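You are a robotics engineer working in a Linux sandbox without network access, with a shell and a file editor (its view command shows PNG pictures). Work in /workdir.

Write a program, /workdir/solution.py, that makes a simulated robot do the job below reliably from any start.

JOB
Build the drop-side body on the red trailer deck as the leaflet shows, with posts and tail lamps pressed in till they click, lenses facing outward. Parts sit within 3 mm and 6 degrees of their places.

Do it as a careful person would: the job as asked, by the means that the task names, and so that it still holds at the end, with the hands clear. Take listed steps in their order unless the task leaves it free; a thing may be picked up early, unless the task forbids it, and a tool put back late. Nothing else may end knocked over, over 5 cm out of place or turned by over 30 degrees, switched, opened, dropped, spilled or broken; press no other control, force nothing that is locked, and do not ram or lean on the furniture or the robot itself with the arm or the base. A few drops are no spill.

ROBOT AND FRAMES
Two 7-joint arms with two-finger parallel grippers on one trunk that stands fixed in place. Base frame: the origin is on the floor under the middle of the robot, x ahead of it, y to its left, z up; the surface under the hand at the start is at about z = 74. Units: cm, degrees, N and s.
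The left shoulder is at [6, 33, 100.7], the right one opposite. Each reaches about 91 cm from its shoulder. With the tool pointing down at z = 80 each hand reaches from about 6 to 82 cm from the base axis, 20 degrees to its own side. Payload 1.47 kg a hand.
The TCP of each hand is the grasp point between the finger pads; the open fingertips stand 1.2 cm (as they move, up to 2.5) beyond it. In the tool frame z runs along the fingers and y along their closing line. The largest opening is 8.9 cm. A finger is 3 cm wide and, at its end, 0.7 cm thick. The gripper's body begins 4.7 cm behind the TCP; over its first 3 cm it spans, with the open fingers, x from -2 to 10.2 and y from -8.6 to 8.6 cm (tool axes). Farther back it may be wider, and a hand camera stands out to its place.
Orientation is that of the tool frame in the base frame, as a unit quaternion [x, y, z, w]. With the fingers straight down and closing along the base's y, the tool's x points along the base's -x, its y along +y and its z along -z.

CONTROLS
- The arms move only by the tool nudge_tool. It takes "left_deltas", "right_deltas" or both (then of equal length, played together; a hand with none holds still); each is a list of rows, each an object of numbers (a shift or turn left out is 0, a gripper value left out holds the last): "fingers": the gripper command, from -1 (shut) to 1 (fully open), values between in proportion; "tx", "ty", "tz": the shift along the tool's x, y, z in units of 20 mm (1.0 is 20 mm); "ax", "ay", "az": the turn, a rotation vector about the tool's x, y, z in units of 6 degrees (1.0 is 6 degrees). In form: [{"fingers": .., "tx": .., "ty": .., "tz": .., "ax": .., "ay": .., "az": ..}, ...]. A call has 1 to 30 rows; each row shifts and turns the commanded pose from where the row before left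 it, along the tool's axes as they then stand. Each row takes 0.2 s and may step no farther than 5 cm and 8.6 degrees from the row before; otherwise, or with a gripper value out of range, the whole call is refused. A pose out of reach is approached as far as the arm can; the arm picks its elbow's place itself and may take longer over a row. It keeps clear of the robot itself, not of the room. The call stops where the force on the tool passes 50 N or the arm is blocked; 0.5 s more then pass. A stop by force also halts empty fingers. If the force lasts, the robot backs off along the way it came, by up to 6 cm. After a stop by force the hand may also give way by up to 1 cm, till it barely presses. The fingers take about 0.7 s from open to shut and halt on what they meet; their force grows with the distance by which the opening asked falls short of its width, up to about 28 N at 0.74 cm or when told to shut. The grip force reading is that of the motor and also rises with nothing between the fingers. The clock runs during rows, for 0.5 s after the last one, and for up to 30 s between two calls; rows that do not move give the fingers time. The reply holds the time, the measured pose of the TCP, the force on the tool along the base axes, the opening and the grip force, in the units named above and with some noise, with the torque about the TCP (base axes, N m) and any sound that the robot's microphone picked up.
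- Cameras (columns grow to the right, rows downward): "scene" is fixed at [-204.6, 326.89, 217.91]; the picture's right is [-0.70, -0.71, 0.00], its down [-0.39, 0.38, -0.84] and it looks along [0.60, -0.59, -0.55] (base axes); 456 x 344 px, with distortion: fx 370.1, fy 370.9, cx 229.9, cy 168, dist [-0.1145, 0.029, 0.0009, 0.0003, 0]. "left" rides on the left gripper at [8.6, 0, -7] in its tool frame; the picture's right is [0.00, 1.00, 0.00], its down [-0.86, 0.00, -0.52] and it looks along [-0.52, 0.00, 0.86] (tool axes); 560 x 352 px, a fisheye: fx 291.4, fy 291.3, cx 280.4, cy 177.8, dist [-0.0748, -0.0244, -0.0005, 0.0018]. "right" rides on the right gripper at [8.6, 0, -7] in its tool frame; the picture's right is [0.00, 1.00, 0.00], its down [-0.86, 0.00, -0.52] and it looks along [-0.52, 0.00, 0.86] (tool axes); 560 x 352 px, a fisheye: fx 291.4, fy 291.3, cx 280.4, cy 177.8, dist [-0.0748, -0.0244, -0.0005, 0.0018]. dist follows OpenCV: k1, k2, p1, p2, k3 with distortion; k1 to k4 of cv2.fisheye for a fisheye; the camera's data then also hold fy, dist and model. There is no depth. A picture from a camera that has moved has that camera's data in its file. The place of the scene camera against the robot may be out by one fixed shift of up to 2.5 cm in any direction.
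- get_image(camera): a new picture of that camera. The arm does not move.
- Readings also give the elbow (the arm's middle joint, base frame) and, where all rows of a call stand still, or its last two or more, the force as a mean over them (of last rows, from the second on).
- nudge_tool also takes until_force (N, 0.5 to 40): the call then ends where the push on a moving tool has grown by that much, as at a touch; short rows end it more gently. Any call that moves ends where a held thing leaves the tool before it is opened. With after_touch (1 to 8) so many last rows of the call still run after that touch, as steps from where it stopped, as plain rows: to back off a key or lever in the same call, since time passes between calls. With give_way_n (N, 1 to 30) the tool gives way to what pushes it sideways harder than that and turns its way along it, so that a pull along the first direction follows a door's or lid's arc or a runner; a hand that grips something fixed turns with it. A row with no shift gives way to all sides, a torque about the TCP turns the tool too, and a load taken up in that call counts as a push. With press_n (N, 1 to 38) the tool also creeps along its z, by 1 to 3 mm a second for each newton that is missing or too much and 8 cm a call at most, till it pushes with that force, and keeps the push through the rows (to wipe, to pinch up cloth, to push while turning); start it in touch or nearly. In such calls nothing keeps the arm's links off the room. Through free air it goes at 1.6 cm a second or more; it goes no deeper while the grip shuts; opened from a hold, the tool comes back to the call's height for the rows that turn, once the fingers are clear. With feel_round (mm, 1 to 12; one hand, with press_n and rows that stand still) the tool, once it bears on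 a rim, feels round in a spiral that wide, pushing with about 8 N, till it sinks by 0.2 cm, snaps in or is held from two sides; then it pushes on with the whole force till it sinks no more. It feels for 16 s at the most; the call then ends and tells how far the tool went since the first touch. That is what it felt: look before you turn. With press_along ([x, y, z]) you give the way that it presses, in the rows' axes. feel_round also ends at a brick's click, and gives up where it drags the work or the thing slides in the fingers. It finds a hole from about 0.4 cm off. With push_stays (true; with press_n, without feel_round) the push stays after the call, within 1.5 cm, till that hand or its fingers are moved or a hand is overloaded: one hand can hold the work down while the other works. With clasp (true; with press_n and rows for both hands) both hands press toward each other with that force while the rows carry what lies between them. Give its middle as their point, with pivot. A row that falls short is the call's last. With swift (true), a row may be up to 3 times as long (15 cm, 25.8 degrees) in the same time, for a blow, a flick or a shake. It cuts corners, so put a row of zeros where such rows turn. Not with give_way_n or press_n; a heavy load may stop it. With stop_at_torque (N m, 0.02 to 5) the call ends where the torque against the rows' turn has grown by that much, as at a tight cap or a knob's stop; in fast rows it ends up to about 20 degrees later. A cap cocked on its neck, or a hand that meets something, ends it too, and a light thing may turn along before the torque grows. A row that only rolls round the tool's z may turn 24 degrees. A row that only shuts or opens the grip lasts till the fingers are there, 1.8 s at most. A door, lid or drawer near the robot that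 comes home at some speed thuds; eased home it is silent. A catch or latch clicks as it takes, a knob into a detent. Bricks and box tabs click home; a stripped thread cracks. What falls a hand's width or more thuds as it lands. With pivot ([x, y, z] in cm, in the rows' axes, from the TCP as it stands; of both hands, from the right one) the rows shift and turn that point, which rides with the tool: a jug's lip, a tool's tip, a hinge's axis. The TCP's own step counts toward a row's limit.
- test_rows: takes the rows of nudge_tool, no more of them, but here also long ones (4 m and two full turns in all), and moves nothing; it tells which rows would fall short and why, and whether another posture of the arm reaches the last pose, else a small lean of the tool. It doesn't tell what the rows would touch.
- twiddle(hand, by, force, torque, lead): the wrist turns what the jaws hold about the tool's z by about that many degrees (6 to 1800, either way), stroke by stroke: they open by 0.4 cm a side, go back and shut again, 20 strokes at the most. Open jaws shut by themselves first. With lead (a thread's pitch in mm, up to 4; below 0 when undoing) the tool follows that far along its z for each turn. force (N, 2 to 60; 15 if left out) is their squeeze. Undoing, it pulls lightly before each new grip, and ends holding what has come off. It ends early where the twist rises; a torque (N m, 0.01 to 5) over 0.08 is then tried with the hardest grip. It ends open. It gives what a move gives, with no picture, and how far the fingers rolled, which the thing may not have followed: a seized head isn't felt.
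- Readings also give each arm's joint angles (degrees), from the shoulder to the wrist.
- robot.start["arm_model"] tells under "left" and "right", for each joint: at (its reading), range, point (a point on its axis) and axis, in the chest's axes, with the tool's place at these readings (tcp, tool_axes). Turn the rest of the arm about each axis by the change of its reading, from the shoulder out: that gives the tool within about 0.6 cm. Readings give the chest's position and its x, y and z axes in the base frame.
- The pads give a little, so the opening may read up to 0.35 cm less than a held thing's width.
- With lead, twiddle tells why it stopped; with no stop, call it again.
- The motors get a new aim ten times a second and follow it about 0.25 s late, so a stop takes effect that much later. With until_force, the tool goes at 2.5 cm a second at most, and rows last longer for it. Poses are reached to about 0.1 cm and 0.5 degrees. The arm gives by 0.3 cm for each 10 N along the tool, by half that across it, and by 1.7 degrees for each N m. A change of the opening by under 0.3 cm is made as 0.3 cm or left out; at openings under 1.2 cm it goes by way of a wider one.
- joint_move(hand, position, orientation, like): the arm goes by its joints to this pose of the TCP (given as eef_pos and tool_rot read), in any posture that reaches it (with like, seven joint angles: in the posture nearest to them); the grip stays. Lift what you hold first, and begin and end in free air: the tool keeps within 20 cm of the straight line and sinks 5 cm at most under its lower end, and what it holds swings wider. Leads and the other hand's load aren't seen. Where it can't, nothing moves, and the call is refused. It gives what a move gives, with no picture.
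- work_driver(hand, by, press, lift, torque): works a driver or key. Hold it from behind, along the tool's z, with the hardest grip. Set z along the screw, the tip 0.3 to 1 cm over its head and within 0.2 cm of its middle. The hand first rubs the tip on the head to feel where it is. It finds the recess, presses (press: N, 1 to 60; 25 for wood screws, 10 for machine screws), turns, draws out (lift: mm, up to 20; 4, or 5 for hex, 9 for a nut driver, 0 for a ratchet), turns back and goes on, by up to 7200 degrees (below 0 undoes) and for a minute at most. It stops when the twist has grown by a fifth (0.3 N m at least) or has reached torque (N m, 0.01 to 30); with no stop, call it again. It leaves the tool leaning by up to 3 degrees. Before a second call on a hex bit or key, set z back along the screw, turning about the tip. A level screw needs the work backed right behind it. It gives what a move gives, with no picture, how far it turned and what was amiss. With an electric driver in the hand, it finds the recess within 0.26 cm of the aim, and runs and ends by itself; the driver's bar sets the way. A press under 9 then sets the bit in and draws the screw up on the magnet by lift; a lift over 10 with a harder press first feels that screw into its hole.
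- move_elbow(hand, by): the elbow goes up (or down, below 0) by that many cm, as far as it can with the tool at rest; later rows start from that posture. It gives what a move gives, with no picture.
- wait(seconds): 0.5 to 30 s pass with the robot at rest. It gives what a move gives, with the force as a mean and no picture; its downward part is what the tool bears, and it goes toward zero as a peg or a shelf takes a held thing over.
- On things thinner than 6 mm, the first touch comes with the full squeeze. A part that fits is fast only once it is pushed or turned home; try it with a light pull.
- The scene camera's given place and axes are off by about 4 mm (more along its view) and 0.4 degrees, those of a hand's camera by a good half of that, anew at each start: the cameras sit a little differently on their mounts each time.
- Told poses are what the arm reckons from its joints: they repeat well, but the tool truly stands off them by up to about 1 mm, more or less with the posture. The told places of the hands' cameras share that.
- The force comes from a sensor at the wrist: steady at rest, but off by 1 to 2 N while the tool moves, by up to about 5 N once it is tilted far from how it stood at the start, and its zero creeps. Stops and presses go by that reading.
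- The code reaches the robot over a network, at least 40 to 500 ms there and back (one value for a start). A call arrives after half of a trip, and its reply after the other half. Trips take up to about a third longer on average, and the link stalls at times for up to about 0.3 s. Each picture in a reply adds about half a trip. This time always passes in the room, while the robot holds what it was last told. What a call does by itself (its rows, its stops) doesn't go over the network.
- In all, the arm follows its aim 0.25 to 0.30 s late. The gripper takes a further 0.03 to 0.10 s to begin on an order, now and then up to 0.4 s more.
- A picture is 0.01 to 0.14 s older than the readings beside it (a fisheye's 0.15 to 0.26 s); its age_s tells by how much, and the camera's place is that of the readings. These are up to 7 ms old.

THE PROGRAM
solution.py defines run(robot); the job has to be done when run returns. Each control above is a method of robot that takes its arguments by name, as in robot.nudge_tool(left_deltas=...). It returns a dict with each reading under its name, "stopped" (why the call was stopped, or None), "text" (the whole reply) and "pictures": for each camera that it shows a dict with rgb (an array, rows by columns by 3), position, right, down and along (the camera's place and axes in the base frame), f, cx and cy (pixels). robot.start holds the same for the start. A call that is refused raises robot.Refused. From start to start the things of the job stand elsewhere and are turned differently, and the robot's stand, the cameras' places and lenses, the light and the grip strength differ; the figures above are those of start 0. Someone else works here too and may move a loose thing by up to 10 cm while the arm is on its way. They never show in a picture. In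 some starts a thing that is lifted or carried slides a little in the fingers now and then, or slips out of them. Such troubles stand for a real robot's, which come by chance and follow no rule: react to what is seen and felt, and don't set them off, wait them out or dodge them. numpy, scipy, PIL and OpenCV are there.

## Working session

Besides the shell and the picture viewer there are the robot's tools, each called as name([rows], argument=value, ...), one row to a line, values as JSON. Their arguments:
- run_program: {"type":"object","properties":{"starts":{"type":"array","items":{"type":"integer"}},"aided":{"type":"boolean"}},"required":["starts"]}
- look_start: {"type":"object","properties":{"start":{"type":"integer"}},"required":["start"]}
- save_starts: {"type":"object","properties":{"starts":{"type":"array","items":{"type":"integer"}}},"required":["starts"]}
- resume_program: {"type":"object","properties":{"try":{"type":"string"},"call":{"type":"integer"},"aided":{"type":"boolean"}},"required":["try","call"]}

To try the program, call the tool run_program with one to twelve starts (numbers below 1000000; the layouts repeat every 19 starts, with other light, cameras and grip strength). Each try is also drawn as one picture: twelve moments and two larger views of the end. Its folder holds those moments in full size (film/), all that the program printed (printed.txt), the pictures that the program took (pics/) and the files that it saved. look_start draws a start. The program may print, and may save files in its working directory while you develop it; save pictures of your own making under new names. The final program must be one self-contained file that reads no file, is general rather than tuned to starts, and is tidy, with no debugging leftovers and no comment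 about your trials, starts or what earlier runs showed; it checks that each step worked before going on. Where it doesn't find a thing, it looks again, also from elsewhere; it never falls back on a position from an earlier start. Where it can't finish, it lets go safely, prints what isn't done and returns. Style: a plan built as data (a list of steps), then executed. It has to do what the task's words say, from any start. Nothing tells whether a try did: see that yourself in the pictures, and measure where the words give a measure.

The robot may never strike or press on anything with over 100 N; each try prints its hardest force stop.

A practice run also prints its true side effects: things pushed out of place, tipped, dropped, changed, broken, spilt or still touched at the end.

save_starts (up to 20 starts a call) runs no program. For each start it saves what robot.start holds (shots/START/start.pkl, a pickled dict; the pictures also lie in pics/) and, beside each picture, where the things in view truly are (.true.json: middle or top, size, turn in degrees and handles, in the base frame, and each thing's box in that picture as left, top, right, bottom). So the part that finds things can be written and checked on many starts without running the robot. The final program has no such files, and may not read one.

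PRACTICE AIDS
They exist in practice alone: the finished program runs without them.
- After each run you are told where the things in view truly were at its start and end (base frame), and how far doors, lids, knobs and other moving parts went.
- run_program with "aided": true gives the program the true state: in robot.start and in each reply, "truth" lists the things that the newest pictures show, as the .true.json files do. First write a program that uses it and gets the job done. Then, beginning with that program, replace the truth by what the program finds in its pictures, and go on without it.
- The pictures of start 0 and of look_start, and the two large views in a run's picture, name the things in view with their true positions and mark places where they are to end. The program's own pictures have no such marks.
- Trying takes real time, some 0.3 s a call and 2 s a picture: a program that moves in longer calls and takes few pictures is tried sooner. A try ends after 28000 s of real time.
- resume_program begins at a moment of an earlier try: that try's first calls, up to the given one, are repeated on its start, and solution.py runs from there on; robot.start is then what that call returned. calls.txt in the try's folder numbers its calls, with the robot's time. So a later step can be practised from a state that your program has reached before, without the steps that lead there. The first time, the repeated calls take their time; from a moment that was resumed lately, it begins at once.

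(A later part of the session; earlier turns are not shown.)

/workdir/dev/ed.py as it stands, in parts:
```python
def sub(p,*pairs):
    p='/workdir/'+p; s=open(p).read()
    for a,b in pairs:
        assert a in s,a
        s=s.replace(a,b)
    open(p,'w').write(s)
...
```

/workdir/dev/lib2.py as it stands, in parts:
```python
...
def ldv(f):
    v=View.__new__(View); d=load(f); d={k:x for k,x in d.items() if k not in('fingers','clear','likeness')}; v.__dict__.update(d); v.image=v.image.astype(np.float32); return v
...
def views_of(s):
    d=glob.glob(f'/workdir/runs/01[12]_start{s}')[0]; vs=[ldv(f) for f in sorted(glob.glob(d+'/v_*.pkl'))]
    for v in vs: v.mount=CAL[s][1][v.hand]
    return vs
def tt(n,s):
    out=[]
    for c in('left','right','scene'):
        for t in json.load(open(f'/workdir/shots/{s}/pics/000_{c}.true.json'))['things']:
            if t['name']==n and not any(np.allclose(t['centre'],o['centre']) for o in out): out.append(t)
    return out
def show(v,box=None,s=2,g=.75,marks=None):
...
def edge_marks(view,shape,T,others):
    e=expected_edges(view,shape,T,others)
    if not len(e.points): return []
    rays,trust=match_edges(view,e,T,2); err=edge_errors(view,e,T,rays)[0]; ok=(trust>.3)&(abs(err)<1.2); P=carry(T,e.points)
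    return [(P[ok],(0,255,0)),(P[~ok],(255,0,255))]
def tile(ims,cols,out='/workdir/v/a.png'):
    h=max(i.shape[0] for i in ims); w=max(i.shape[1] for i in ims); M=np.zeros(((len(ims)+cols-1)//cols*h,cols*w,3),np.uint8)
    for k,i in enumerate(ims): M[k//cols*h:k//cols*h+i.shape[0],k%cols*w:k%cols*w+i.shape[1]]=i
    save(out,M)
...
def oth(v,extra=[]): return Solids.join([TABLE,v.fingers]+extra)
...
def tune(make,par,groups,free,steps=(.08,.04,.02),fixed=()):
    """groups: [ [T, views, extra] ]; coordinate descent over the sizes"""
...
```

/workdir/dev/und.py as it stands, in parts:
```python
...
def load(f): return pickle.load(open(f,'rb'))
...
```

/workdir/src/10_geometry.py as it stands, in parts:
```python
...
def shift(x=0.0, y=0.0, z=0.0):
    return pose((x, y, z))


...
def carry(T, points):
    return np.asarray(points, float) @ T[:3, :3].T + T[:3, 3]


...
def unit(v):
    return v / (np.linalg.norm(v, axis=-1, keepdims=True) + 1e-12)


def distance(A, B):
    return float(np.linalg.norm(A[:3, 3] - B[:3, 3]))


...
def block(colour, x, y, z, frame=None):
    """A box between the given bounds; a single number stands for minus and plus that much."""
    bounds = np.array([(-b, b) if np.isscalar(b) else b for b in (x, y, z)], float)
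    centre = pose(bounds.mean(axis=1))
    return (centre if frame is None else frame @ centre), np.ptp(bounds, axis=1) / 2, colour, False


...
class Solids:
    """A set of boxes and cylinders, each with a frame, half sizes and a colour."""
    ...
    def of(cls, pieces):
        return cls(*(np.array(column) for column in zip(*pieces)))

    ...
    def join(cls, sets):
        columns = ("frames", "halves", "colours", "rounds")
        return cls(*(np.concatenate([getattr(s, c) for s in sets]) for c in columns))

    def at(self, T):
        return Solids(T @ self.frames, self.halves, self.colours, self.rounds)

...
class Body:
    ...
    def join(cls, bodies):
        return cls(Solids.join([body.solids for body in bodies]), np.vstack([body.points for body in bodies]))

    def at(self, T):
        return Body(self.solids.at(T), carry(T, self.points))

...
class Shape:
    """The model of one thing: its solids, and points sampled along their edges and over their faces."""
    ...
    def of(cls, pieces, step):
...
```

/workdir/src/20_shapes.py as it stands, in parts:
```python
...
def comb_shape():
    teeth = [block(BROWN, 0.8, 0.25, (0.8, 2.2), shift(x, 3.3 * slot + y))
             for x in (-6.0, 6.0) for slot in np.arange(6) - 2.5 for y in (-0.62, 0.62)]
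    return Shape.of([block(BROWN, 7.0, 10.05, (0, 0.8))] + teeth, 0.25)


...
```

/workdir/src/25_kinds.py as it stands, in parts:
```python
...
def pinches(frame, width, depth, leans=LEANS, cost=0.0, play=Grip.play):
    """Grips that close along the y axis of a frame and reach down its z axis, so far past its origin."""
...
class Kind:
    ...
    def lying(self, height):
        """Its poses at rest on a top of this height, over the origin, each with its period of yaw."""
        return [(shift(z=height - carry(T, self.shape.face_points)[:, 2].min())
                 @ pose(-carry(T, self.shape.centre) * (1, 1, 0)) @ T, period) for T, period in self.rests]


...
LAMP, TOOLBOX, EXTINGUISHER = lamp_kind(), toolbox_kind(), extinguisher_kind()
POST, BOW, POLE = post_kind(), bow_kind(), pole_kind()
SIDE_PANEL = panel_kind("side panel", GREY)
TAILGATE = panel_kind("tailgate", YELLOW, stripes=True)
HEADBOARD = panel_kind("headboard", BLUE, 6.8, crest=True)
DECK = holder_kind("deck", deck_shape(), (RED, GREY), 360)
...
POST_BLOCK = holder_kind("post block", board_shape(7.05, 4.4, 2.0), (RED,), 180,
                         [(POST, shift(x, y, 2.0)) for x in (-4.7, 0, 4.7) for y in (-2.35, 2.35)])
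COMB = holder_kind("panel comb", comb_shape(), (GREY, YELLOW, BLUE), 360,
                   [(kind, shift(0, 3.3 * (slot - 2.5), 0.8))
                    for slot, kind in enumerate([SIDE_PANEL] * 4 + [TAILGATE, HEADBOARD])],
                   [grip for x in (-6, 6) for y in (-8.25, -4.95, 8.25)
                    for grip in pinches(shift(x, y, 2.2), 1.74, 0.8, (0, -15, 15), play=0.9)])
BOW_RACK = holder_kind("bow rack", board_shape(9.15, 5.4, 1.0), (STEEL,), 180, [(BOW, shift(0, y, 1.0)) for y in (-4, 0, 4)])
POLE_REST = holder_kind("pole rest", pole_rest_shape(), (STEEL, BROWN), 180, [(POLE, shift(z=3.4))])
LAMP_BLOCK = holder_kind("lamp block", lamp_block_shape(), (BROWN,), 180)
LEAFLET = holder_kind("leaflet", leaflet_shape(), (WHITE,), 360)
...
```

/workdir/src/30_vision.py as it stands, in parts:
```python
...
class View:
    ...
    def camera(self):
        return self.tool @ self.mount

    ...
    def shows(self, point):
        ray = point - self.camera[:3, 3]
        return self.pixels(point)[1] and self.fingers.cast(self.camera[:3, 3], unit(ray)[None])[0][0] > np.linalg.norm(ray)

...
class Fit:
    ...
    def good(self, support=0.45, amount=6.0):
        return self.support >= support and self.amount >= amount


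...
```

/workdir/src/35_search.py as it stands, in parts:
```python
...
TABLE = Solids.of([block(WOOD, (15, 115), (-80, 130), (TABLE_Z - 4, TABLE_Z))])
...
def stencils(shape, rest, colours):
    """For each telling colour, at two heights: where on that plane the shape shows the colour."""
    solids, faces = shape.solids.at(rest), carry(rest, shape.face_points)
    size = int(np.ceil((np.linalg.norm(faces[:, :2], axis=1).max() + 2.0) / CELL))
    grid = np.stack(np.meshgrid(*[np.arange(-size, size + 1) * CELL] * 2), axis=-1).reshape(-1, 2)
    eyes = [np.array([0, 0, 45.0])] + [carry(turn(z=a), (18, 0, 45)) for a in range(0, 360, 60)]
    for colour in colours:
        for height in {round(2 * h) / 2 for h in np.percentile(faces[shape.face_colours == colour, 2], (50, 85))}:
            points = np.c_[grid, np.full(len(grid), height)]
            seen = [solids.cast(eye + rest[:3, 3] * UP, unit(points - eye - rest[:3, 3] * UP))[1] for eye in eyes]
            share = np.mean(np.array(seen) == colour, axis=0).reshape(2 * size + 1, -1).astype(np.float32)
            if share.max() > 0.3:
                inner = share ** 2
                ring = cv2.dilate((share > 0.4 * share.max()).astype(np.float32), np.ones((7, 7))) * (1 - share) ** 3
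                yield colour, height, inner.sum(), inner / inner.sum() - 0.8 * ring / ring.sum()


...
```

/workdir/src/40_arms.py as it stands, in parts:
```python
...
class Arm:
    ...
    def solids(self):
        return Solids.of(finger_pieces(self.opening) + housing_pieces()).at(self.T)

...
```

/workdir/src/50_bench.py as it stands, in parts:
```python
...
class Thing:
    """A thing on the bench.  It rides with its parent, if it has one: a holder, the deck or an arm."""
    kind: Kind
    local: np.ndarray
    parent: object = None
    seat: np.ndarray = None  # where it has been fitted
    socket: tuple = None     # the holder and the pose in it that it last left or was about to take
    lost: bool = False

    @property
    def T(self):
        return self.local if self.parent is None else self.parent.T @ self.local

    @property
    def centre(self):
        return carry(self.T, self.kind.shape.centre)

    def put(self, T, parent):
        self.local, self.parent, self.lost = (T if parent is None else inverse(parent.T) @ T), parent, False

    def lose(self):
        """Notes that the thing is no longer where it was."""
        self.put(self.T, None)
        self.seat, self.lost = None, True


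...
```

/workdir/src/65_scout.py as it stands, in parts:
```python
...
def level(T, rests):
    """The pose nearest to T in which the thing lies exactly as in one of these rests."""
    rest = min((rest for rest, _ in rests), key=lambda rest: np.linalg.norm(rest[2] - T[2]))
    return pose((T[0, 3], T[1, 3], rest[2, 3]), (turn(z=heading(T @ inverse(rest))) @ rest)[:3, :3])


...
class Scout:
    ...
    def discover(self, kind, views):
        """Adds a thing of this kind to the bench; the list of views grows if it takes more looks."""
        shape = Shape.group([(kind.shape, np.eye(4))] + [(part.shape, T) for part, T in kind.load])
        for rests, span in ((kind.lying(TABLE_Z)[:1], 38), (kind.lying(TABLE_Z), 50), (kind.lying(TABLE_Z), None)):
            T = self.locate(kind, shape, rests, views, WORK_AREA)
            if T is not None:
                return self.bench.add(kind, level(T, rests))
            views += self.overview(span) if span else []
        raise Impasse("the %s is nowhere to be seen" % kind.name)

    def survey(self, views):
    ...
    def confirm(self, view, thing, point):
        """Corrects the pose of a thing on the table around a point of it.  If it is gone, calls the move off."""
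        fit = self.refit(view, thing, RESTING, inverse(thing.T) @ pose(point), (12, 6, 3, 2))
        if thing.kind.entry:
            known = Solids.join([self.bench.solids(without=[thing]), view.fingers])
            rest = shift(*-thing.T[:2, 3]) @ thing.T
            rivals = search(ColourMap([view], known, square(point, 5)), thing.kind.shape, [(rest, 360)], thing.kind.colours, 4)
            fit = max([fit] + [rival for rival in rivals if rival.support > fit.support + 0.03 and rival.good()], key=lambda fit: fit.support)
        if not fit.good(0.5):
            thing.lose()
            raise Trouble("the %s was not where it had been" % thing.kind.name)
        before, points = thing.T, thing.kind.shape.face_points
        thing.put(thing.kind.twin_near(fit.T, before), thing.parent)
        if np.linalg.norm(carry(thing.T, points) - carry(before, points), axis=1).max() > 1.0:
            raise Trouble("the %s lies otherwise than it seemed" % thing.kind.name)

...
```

```bash
cd /workdir/dev; export OMP_NUM_THREADS=1; python lg.py 017 | tail -22 | cut -c1-420; cat > y16.py <<'E'
from lib2 import *
KINDS={k.name:k for k in (DECK,COMB,POST_BLOCK,BOW_RACK,POLE_REST,LEAFLET,TOOLBOX,LAMP,EXTINGUISHER,LAMP_BLOCK,POST,BOW,POLE,SIDE_PANEL,TAILGATE,HEADBOARD)}
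run='/workdir/runs/017_start3'; ims=[]
for i in (58,64,70,71,72,73):
    try: v=ldv(f'{run}/v_{i:03d}.pkl')
    except Exception as e: print(e); continue
    ims.append(show(v,None,1.3))
tile(ims,2)
E
python y16.py; grep -n "comb" ../shots/3/pics/000_right.true.json | head -3; python -c "
import json
for c in ('left','right','scene'):
  for t in json.load(open('/workdir/shots/3/pics/000_%s.true.json'%c))['things']:
    if any(k in t['name'] for k in ('comb','rack','rest','block','panel','head','tailg')): print(c,t['name'],t['centre'],t.get('size'),t.get('turn'))
" | sort -k2 | uniq -f1 | head -20
```

```text
184 TAKE post R/0@74,-34 <037> bloc(.00 .16 .02 -0.4|.73) post(.07 .01 -.01 -0.7|.79) w1.60
190 SEAT post R/0@53,11 <038> post(-.06 -.01 .02 -0.1|.65) deck(-.03 .02 -.01 -0.0|.90) u5:[.10 0 .75] IN [.10 0 .15] u26:[.12 .02 1.90]UF snap
199 TAKE post R/15@76,-41 <039> bloc(.13 .04 .01 0.2|.75) post(-.06 0 0 -0.2|.74) w1.60
205 SEAT post R/15@37,11 <040> post(.03 .01 .12 0.5|.55) deck(.05 .02 -.01 -0.1|.91) u5:[-.01 .02 1.68] p8:[-.13 -.11 -1.04]sank snap IN [-.13 -.11 .05]
214 TAKE post R/15@78,-37 <041> bloc(-.10 .08 .01 -0.1|.87) post(0 -.04 -.01 -0.4|.78) w1.60
220 SEAT post R/15@36,-19 <042> post(0 .01 .09 1.3|.62) deck(.05 -.07 0 0.2|.92) u5:[0 .03 1.81] p8:[.09 .12 -.96]sank IN [.09 .12 .24] u26:[-.06 -.03 1.87]UF snap
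230 TAKE side panel L/0@59,20 <043> comb(-.07 .02 .04 0.2|.63) pane(-.05 -.01 0 0.3|.76) w0.56
238 SEAT side panel L/0@52,-12 <044> pane(-.14 -.01 .01 -0.4|.87) deck(.09 .14 -.04 -0.1|.89) u5:[.03 -.02 .73] IN [.03 -.02 .13] <045> deck(-.03 -.07 .03 -0.0|.81) pane(.03 -.09 0 -0.9|.62) | misfit 0.10 1.0
247 TAKE side panel L/0@63,20 <046> comb(0 -.01 0 -0.0|.60) pane(-.06 0 0 0.3|.76) w0.56
253 SEAT side panel L/0@53,3 <047> pane(-.20 -.01 -.01 -0.3|.93) deck(-.01 .10 .01 0.1|.91) u5:[.07 -.02 .65] IN [.07 -.02 .05] <048> deck(.00 -.03 0 -0.0|.85) pane(-.01 -.10 0 -0.9|.63) | misfit 0.10 0.9
262 TAKE side panel L/0@66,20 <049> comb(.01 .05 -.01 -0.1|.58) pane(-.01 .01 0 0.3|.74) w0.56
268 SEAT side panel L/0@37,4 <050> pane(-.14 0 0 -0.2|.87) deck(.01 -.06 .06 -0.0|.83) u5:[.06 -.09 .58] IN [.06 -.09 -.02] <051> deck(.01 .05 -.02 -0.1|.83) pane(-.08 -.05 0 -1.1|.79) | misfit 0.10 1.1
277 TAKE side panel L/0@69,20 <052> comb(.01 .03 0 -0.1|.48) | TROUBLE the panel comb was not where it had been | FIND AGAIN panel comb <053> <054> <055> | search (7, 4, 6) 0.52 0.15 0.13 [68.34 20.60 73.89] -91
288 TAKE side panel L/0@69,20 <056> comb(-.07 -.04 0 -0.1|.45) | TROUBLE the panel comb was not where it had been | FIND AGAIN panel comb <057> <058> <059> | search (7, 4, 6) 0.56 0.16 0.13 [68.30 20.61 73.90] -91
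300 TAKE side panel L/0@69,20 <060> comb(.01 -.09 .01 0.0|.49) | TROUBLE the panel comb was not where it had been | FIND AGAIN panel comb <061> <062> <063> | search (7, 4, 6) 0.52 0.12 0.11 [68.34 20.62 73.90] -91
312 TAKE side panel L/0@69,20 <064> comb(-.20 -.08 0 0.1|.51) pane(.03 .01 0 0.3|.70) w0.56
319 SEAT side panel L/0@36,-11 <065> pane(-.13 0 -.05 -0.6|.68) deck(.00 -.09 .04 0.1|.84) u5:[.04 -.02 .56] IN [.04 -.02 -.04] <066> deck(.04 0 -.02 -0.0|.80) pane(-.02 .03 0 -1.0|.79) | misfit 0.04 1.0
328 TAKE tailgate L/0@73,20 <067> comb(.07 .05 -.01 -0.1|.52) tail(.01 .01 0 0.1|.80) w0.56
334 SEAT tailgate L/0@45,11 <068> tail(-.10 -.01 0 -1.2|.73) deck(-.01 .16 .03 0.1|.82) u5:[0 -.05 5.33] p8:[-.01 -.14 -4.80]sank IN [-.01 -.14 -.08] <069> deck(-.01 -.06 .03 -0.1|.80) tail(0 .01 .02 0.2|.94) | misfit 0.02 0.3
344 TAKE headboard L/15@76,20 <070> comb(-.02 -.10 0 -0.4|.37) | TROUBLE the panel comb was not where it had been | FIND AGAIN panel comb <071> <072> <073>
355 Traceback (most recent call last): | File "solution.py", line 2123, in run | try: _run(robot) | ~~~~^^^^^^^ | File "solution.py", line 2041, in run | builder.carry_out(step) | ~~~~~~~~~~~~~~~~~^^^^^^ | File "solution.py", line 2012, in carry_out | self.persist(partial(self.fit_part, step, [])) | ~~~~~~~~~~~~^^^^^^^^^^^^^^^^^^^^^^^^^^^^^^^^^^ | File "solution.py", line 1980, in persist | self.scout.find_again(thin
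355 END real 603 cpu 50 mem 427 | 
left headboard [76.3, 20.2, 78.2] [15.1, 0.6, 6.8] None
left side panel [59.8, 20.6, 77.1] [15.1, 0.6, 4.6] None
left side panel [63.1, 20.5, 77.1] [15.1, 0.6, 4.6] None
left side panel [66.4, 20.4, 77.1] [15.1, 0.6, 4.6] None
left side panel [69.7, 20.4, 77.1] [15.1, 0.6, 4.6] None
left striped tailgate [73.0, 20.3, 77.1] [15.1, 0.6, 4.6] None
```

View /workdir/v/a.png

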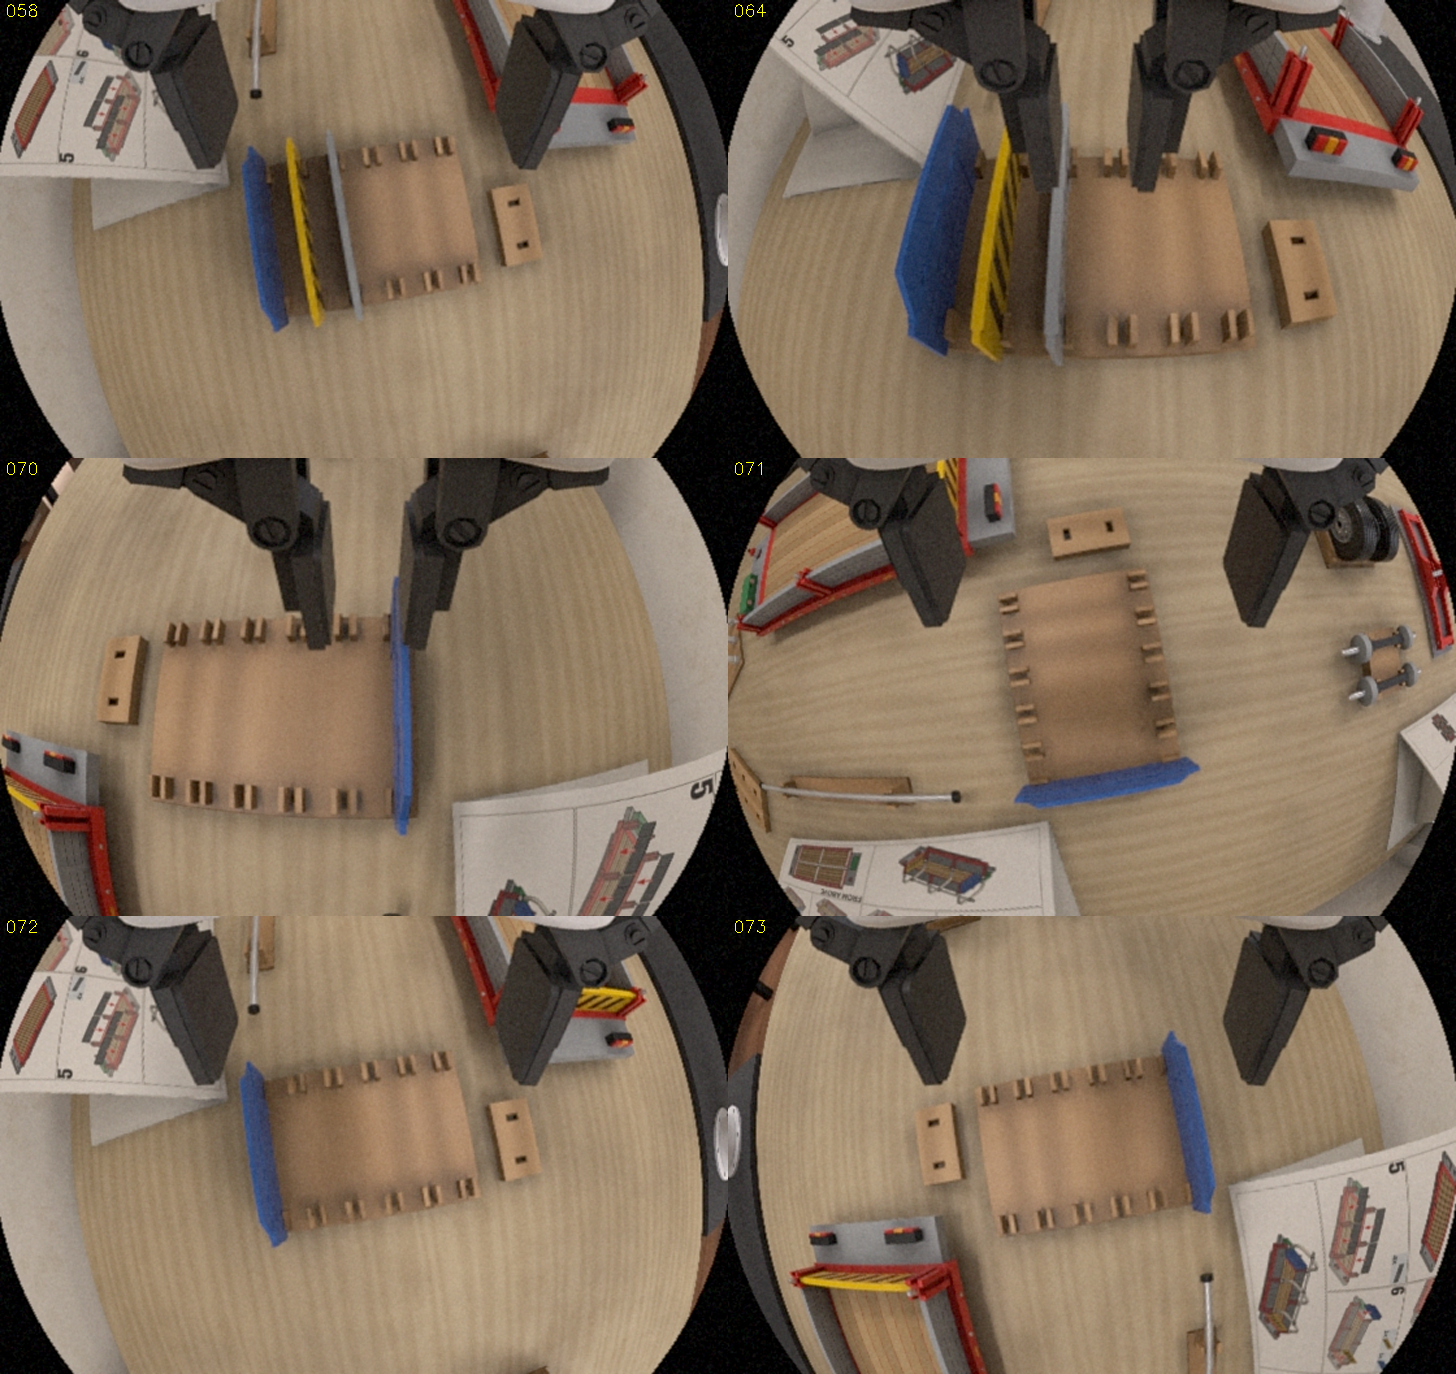

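```bash
cd /workdir/dev; export OMP_NUM_THREADS=1; cat > y16.py <<'E'
from lib2 import *
KINDS={k.name:k for k in (DECK,COMB,POST_BLOCK,BOW_RACK,POLE_REST,LEAFLET,TOOLBOX,LAMP,EXTINGUISHER,LAMP_BLOCK,POST,BOW,POLE,SIDE_PANEL,TAILGATE,HEADBOARD)}
run='/workdir/runs/017_start3'; groups=[]
w=ldv(f'{run}/v_070.pkl'); T=[T for n,T,p in w.things if n=='panel comb'][0]; T=level(T,COMB.lying(74))
ex=[KINDS[n].shape.solids.at(t) for n,t,p in w.things if n!='panel comb']
groups=[[T,[ldv(f'{run}/v_{i:03d}.pkl') for i in (70,71,72,73)],ex]]
for i in (64,67):
    w=ldv(f'{run}/v_{i:03d}.pkl'); groups.append([T,[w],[KINDS[n].shape.solids.at(t) for n,t,p in w.things if n!='panel comb']])
def make(bx,by,tx,tl,tw,ty,th,h):
    teeth = [block(BROWN, tl, tw, (h, th), shift(x, 3.3 * slot + y)) for x in (-tx, tx) for slot in np.arange(6) - 2.5 for y in (-ty, ty)]
    return Shape.of([block(BROWN, bx, by, (0, h))] + teeth, 0.25),np.eye(4)
par=dict(bx=7.,by=9.9,tx=6.,tl=.8,tw=.25,ty=.62,th=2.2,h=.8)
S=tune(make,par,groups,(.2,.2,.03,.05,.05,1),steps=(.1,.05),fixed=('h',))
ims=[]
for g in groups:
    T=g[3]; print(T[:3,3])
    for v in g[1]: ims.append(show(v,(carry(T,S.centre),300,220),2.4,marks=edge_marks(v,S,T,oth(v,g[2]))))
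v=ldv(f'{run}/v_069.pkl'); u=ldv(f'{run}/v_068.pkl')
tile([ims[0],ims[4],show(v,(130,100,430,320),2.4),show(u,(130,100,430,320),2.4)],2)
E
time python y16.py
```

```text
start 0.391
0.527 {'bx': 7.0, 'by': 9.6, 'tx': 5.8, 'tl': 0.8, 'tw': 0.15, 'ty': 0.52, 'th': 2.2, 'h': 0.8}
0.580 {'bx': 7.05, 'by': 9.7, 'tx': 5.8, 'tl': 0.8, 'tw': 0.2, 'ty': 0.52, 'th': 2.2, 'h': 0.8}
[68.3  20.54 74.  ]
[68.17 20.51 73.99]
[68.21 20.59 74.01]
real	0m11.789s
user	0m11.401s
sys	0m0.147s
```

View /workdir/v/a.png

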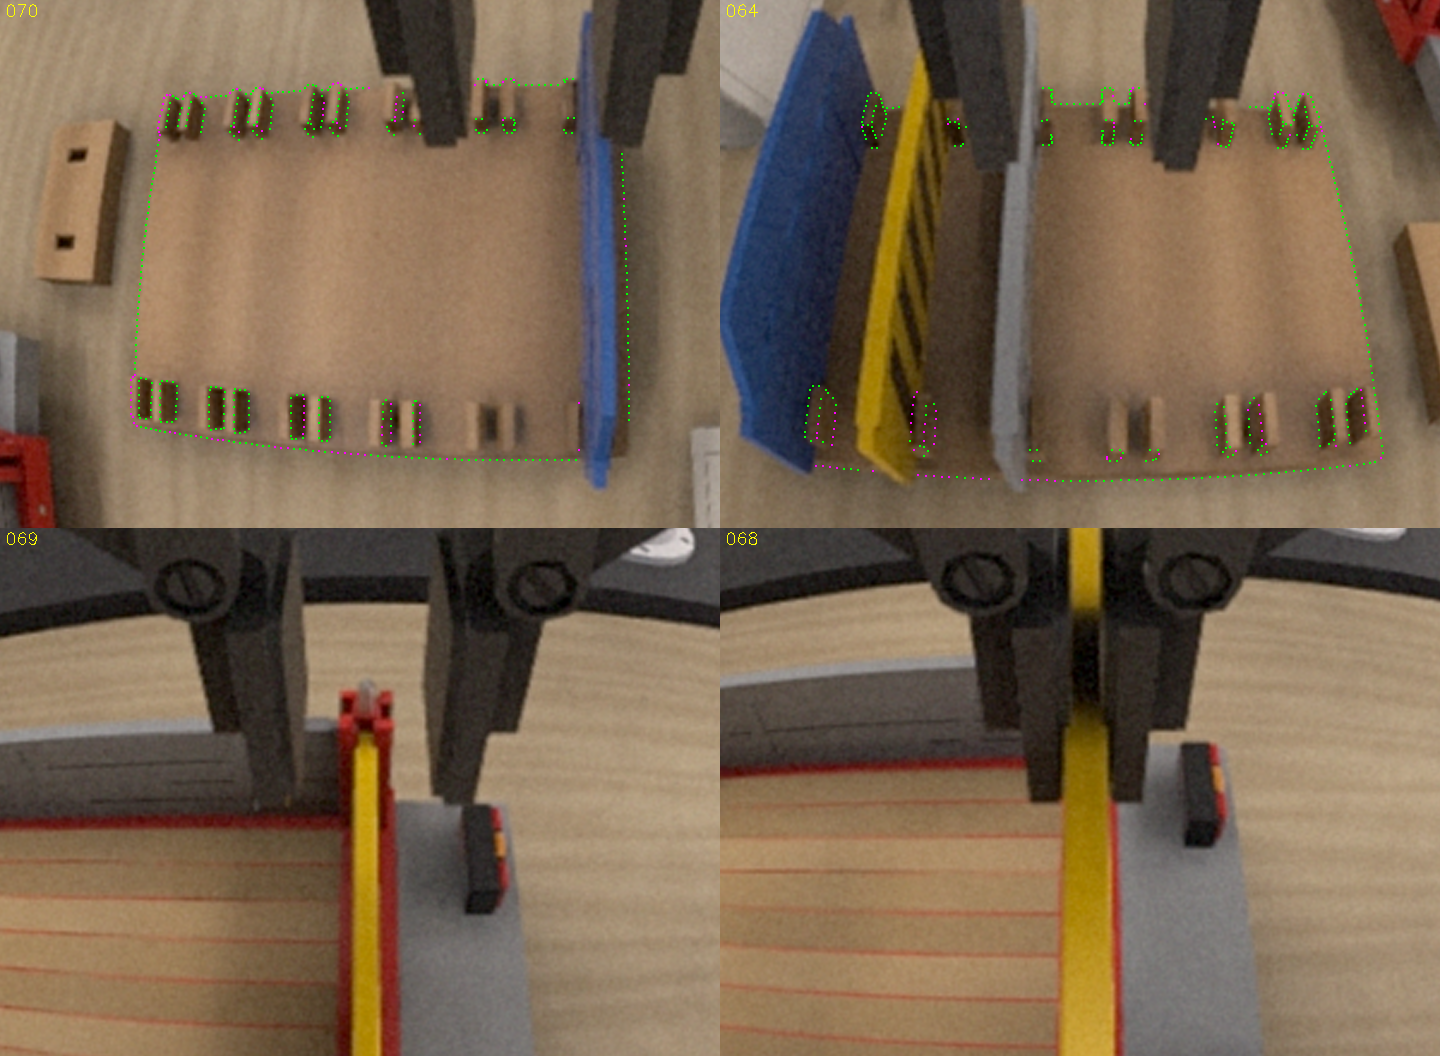

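```bash
cd /workdir/dev; export OMP_NUM_THREADS=1; cat > y17.py <<'E'
from lib2 import *
out=[]
for s in range(19):
    t=tt('striped tailgate',s); h=tt('headboard',s)
    if not t or not h: continue
    c=np.array(t[0]['centre']); n=unit((np.array(h[0]['centre'])-c)*(1,1,0))
    for v in views_of(s):
        d=v.camera[:3,3]-c
        if v.shows(c): out.append((float(unit(d)@n),s,v.name,v,c))
out.sort(key=lambda e:-e[0]); print([(round(o[0],2),o[1],o[2]) for o in out[:8]])
tile([show(o[3],(o[4],110,90),4) for o in out[:6]],3)
E
python y17.py
```

```text
[(0.15, 5, 'svright1'), (0.13, 10, 'svleft1'), (0.06, 0, 'calleft1'), (0.02, 3, 'svright1'), (0.01, 0, 'calright0'), (0.01, 8, 'svleft1'), (-0.01, 0, 'svright0'), (-0.01, 3, 'svleft1')]
```

View /workdir/v/a.png

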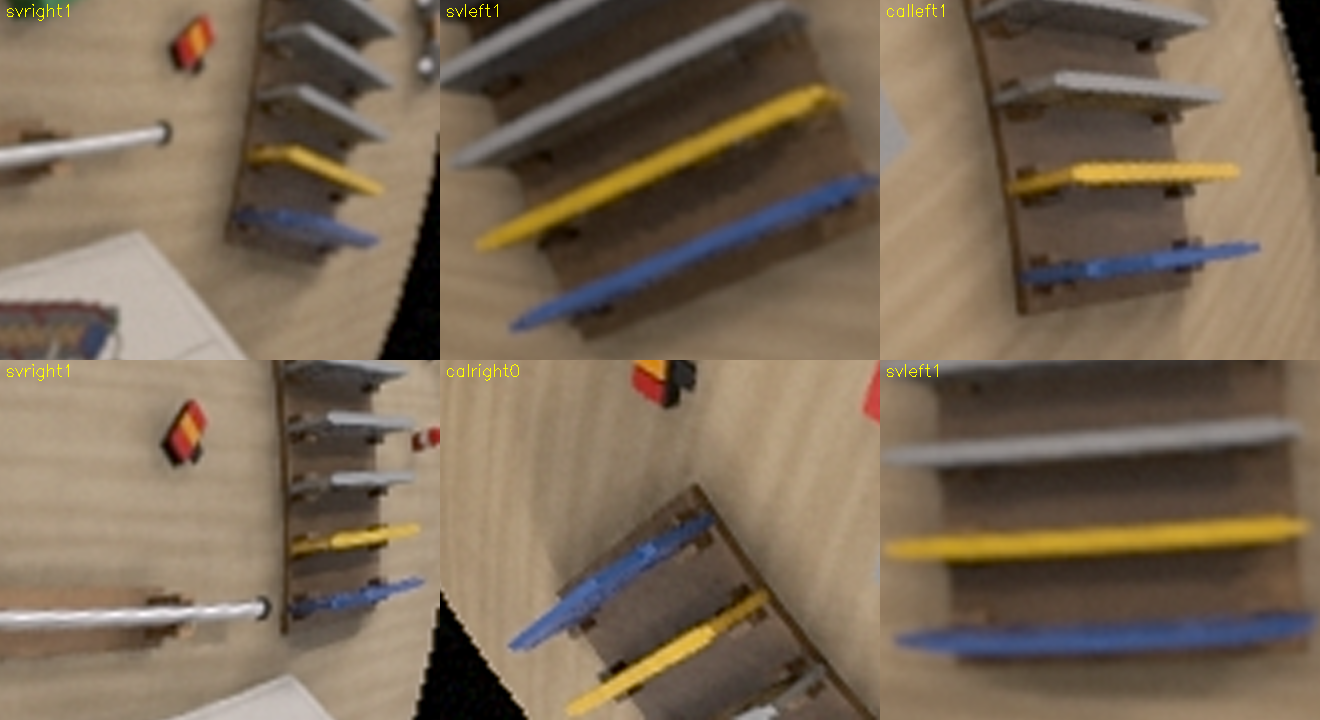

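```bash
cd /workdir/dev; cat > e1.py <<'E'
from ed import *
sub('src/20_shapes.py',("block(BROWN, 0.8, 0.25, (0.8, 2.2), shift(x, 3.3 * slot + y))","block(BROWN, 0.8, 0.2, (0.8, 2.2), shift(x, 3.3 * slot + y))"),
 ("for x in (-6.0, 6.0) for slot in np.arange(6) - 2.5 for y in (-0.62, 0.62)]","for x in (-5.8, 5.8) for slot in np.arange(6) - 2.5 for y in (-0.54, 0.54)]"),
 ("block(BROWN, 7.0, 10.05, (0, 0.8))","block(BROWN, 7.03, 9.7, (0, 0.8))"))
sub('src/25_kinds.py',("[grip for x in (-6, 6) for y in (-8.25, -4.95, 8.25)","[grip for x in (-5.8, 5.8) for y in (-8.25, -4.95, 8.25)"),("pinches(shift(x, y, 2.2), 1.74,","pinches(shift(x, y, 2.2), 1.5,"))
sub('src/35_search.py',("    for colour in colours:\n        for height in {round","    for colour in [colour for colour in colours if colour in shape.face_colours] or [BROWN]:\n        for height in {round"))
sub('src/50_bench.py',("    lost: bool = False\n","    lost: bool = False\n    clarity: float = 0.5     # the share of its edges that a view has to show to confirm it\n"))
sub('src/65_scout.py',("        if not fit.good(0.5):\n            thing.lose()","        if not fit.good(thing.clarity):\n            thing.lose()"),
("""            if T is not None:
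                return thing.put(level(T, rests), None)
""","""            if T is not None:
                if distance(level(T, rests), thing.T) < 0.5:
                    thing.clarity *= 0.7
                return thing.put(level(T, rests), None)
"""))
E
python e1.py; cd ..; ./build.sh dev/trace.py; ls runs/017_start3/s_03*; echo /workdir/runs/017_start3/s_0344.pkl > dev/resume.txt; sed -n 342,347p runs/017_start3/calls.txt | cut -c1-150
```

```text
2128 solution.py
runs/017_start3/s_0300.pkl
runs/017_start3/s_0304.pkl
runs/017_start3/s_0312.pkl
runs/017_start3/s_0328.pkl
runs/017_start3/s_0344.pkl
runs/017_start3/s_0347.pkl
342 729.5 s nudge_tool
343 731.6 s nudge_tool
344 731.8 s get_image
345 735.8 s joint_move
346 736.7 s nudge_tool
347 736.9 s get_image
```

resume_program(try="017_start3", call=344)

```text
start 3: the program ran to its end; ended at 988 s after 120 calls; force stops 0; side effects: none; picture: runs/018_start3/film.png
truly, at the start (base frame, cm): trailer deck middle [44.8, -4.8, 76.3], turned 88.0 degrees; side panel middle [59.8, 20.6, 77.1], turned -91.0 degrees; side panel middle [63.1, 20.5, 77.1], turned -91.0 degrees; side panel middle [66.4, 20.4, 77.1], turned -91.0 degrees; side panel middle [69.7, 20.4, 77.1], turned -91.0 degrees; striped tailgate middle [73.0, 20.3, 77.1], turned -91.0 degrees; headboard middle [76.3, 20.2, 78.2], turned -91.0 degrees; roof bow middle [48.6, -45.3, 79.0], turned -69.0 degrees; roof bow middle [52.3, -43.8, 79.0], turned -69.0 degrees; roof bow middle [56.0, -42.3, 79.0], turned -69.0 degrees; ridge pole middle [74.5, -10.6, 77.4], turned -94.0 degrees; model toolbox middle [53.8, 32.2, 75.5], turned -103.0 degrees; model fire extinguisher middle [67.1, 37.3, 76.1], turned -157.0 degrees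; body post middle [74.6, -34.6, 78.5], turned -119.0 degrees; body post middle [78.8, -37.0, 78.5], turned -119.0 degrees; body post middle [72.2, -38.9, 78.5], turned -119.0 degrees
truly, at the end (base frame, cm): trailer deck middle [44.8, -4.8, 76.3], turned 88.0 degrees; side panel middle [52.5, -12.6, 80.9], turned -92.0 degrees; side panel middle [53.1, 3.4, 80.9], turned -92.0 degrees; side panel middle [37.2, 3.9, 80.9], turned -92.0 degrees; side panel middle [36.5, -12.0, 80.9], turned -92.0 degrees; striped tailgate middle [45.4, 11.7, 80.9], turned 178.0 degrees; headboard middle [44.2, -20.3, 82.0], turned -2.0 degrees; roof bow middle [44.2, -20.3, 87.8], turned -2.0 degrees; roof bow middle [44.8, -4.3, 87.8], turned -2.0 degrees; roof bow middle [45.5, 11.7, 87.8], turned -2.0 degrees; ridge pole middle [44.7, -4.5, 91.2], turned 88.0 degrees; model toolbox middle [46.5, -24.4, 79.3], turned -92.0 degrees; model fire extinguisher middle [39.6, -24.1, 79.9], turned -98.0 degrees; body post middle [53.4, 11.4, 81.1], turned -3.0 degrees; body post middle [36.2, -20.0, 81.1], turned 178.0 degrees; body post middle [52.8, -4.6, 81.1], turned -2.0 degrees
Trying again: the roof bow does not sit right
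Trying again: the deck was not where it had been
```

```bash
cd /workdir/dev; python lg.py 018 | cut -c1-700
```

```text
0 TAKE headboard L/15@76,20 <001> comb(.08 -.07 0 0.1|.58) head(-.04 -.06 0 0.5|.55) w0.40
350 SEAT headboard L/15@44,-20 <002> head(.02 0 .02 0.0|.25) deck(.10 .04 -.03 -0.1|.77) u5:[-.11 -.10 .50] IN [-.11 -.10 -.10] <003> deck(.00 -.05 -.02 -0.0|.75) head(-.09 -.04 -.01 -0.1|.94) | misfit 0.10 0.6
359 TAKE roof bow R/0@48,-45 <004> rack(-.08 -.06 -.03 -0.2|.81) bow(.01 0 .01 -0.1|.89) w1.00
368 SEAT roof bow R/1@44,-20 <005> bow(.03 -.02 -.02 0.2|.80) deck(-.21 -.12 -.06 0.2|.81) u5:[.04 -.01 .56] IN [.04 -.01 -.04] <006> deck(-.03 -.04 0 -0.1|.77) bow(.01 -.01 .01 -0.3|.97) | misfit 0.01 1.7
377 TAKE roof bow R/0@52,-43 <007> rack(.06 -.03 -.02 -0.1|.86) bow(-.03 0 0 0.2|.98) w1.00
383 SEAT roof bow R/2@44,-4 <008> bow(.04 -.01 0 0.0|.91) deck(.01 .07 -.06 0.0|.85) u5:[-.01 .03 .65] IN [-.01 .03 .05] <009> deck(.01 -.04 -.01 -0.0|.63) bow(.24 -.01 .02 -0.3|.99) | misfit 0.26 5.0 | TROUBLE the roof bow does not sit right
392 TAKE roof bow L/10@44,-4 <010> deck(.26 -.02 .01 -0.1|.56) bow(-.01 -.01 0 0.2|.77) w0.96
399 SEAT roof bow L/6@44,-4 slide:[.01 -.06 -.45] <011> bow(-.10 -.01 -.26 0.5|.65) deck(.01 -.62 .01 -0.2|.28) | TROUBLE the deck was not where it had been | FIND AGAIN deck <012> <013> <014> | search (2, 7) 0.13 0.02 0.02 [45.01 -4.18 78.61] -92 <015> <016> | search (2, 7) 0.37 0.02 0.01 [44.90 -4.17 78.64] 87
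423 SEAT roof bow L/0@44,-4 <017> bow(-.11 0 -.23 -0.2|.86) deck(.04 -.03 .03 0.5|.78) u5:[-.04 -.07 .47] IN [-.04 -.07 -.13] <018> deck(.04 .02 -.01 -0.1|.82) bow(.07 -.01 .01 0.0|.93) | misfit 0.08 0.0
432 TAKE roof bow R/0@56,-42 <019> rack(.00 .04 -.01 0.1|.92) bow(-.06 0 .01 -0.2|.99) w1.00
439 SEAT roof bow R/0@45,11 <020> bow(0 0 .06 0.1|.81) deck(-.18 -.08 -.09 0.1|.90) u5:[.05 .04 .67] IN [.05 .04 .07] <021> deck(.01 0 -.04 0.0|.86) bow(-.03 -.01 .03 0.5|.97) | misfit 0.04 0.5
448 TAKE ridge pole R/20@74,-10 <022> rest(-.01 -.10 0 -0.2|.59) pole(.04 .05 -.01 0.5|.54) w0.76
454 SEAT ridge pole R/0@44,-4 <023> pole(0 0 .22 -4.2|.73) deck(-.06 -.08 .08 -0.1|.81) u5:[-.01 -.01 .42] IN [-.01 -.01 -.18] <024> deck(.06 .02 .02 -0.0|.78) pole(.00 -.02 -.01 -0.5|.54) | misfit 0.02 0.7
464 END real 704 cpu 21 mem 232 | 
```

View /workdir/runs/018_start3/film.png

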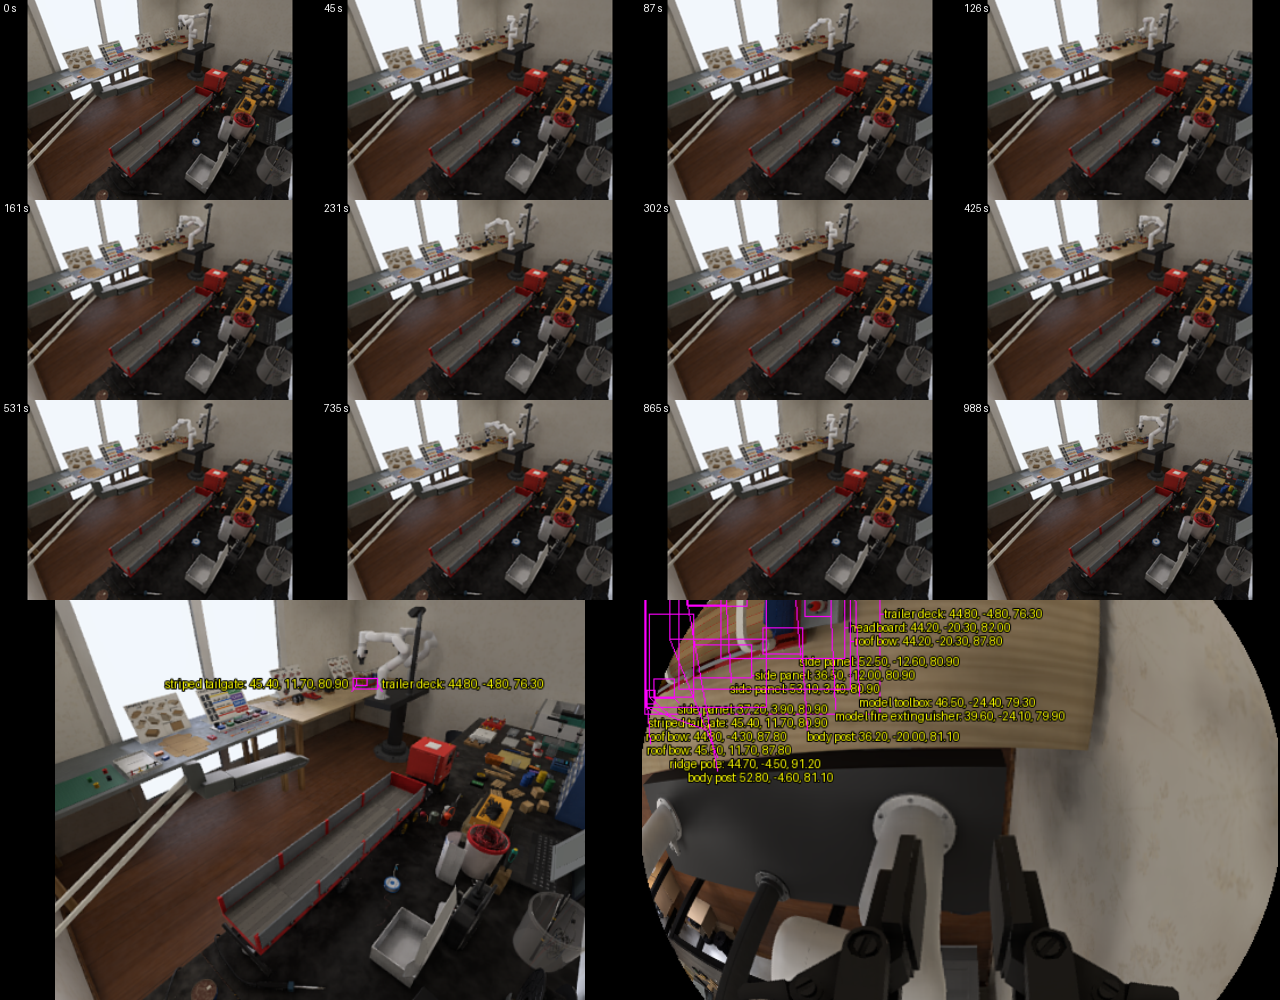

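```bash
cd /workdir/dev; export OMP_NUM_THREADS=1; cat > y18.py <<'E'
from lib2 import *
KINDS={k.name:k for k in (DECK,COMB,POST_BLOCK,BOW_RACK,POLE_REST,LEAFLET,TOOLBOX,LAMP,EXTINGUISHER,LAMP_BLOCK,POST,BOW,POLE,SIDE_PANEL,TAILGATE,HEADBOARD)}
# y18.py run zoom cols id:kind ...
run=glob.glob('/workdir/runs/'+sys.argv[1]+'*')[0]; ims=[]
for a in sys.argv[4:]:
    i,*ks=a.split(':'); v=ldv(f'{run}/v_{int(i):03d}.pkl'); marks=[]
    for k in ks:
        T=min([(T,n) for n,T,p in v.things if k in n],key=lambda e:np.linalg.norm(carry(e[0],KINDS[e[1]].shape.centre)-v.tool[:3,3])+(50 if e[1]!=k and any(n==k for n,_,_ in v.things) else 0))
        o=Solids.join([TABLE,v.fingers]+[KINDS[n].shape.solids.at(t) for n,t,p in v.things if t is not T[0]]); marks+=edge_marks(v,KINDS[T[1]].shape,T[0],o)
    ims.append(show(v,(40,0,520,352),float(sys.argv[2]),marks=marks))
tile(ims,int(sys.argv[3]))
E
python y18.py 018 1.5 2 9:roof 11:deck:roof 22:ridge 23:ridge 24:ridge 2:head
```

```text
(no output)
```

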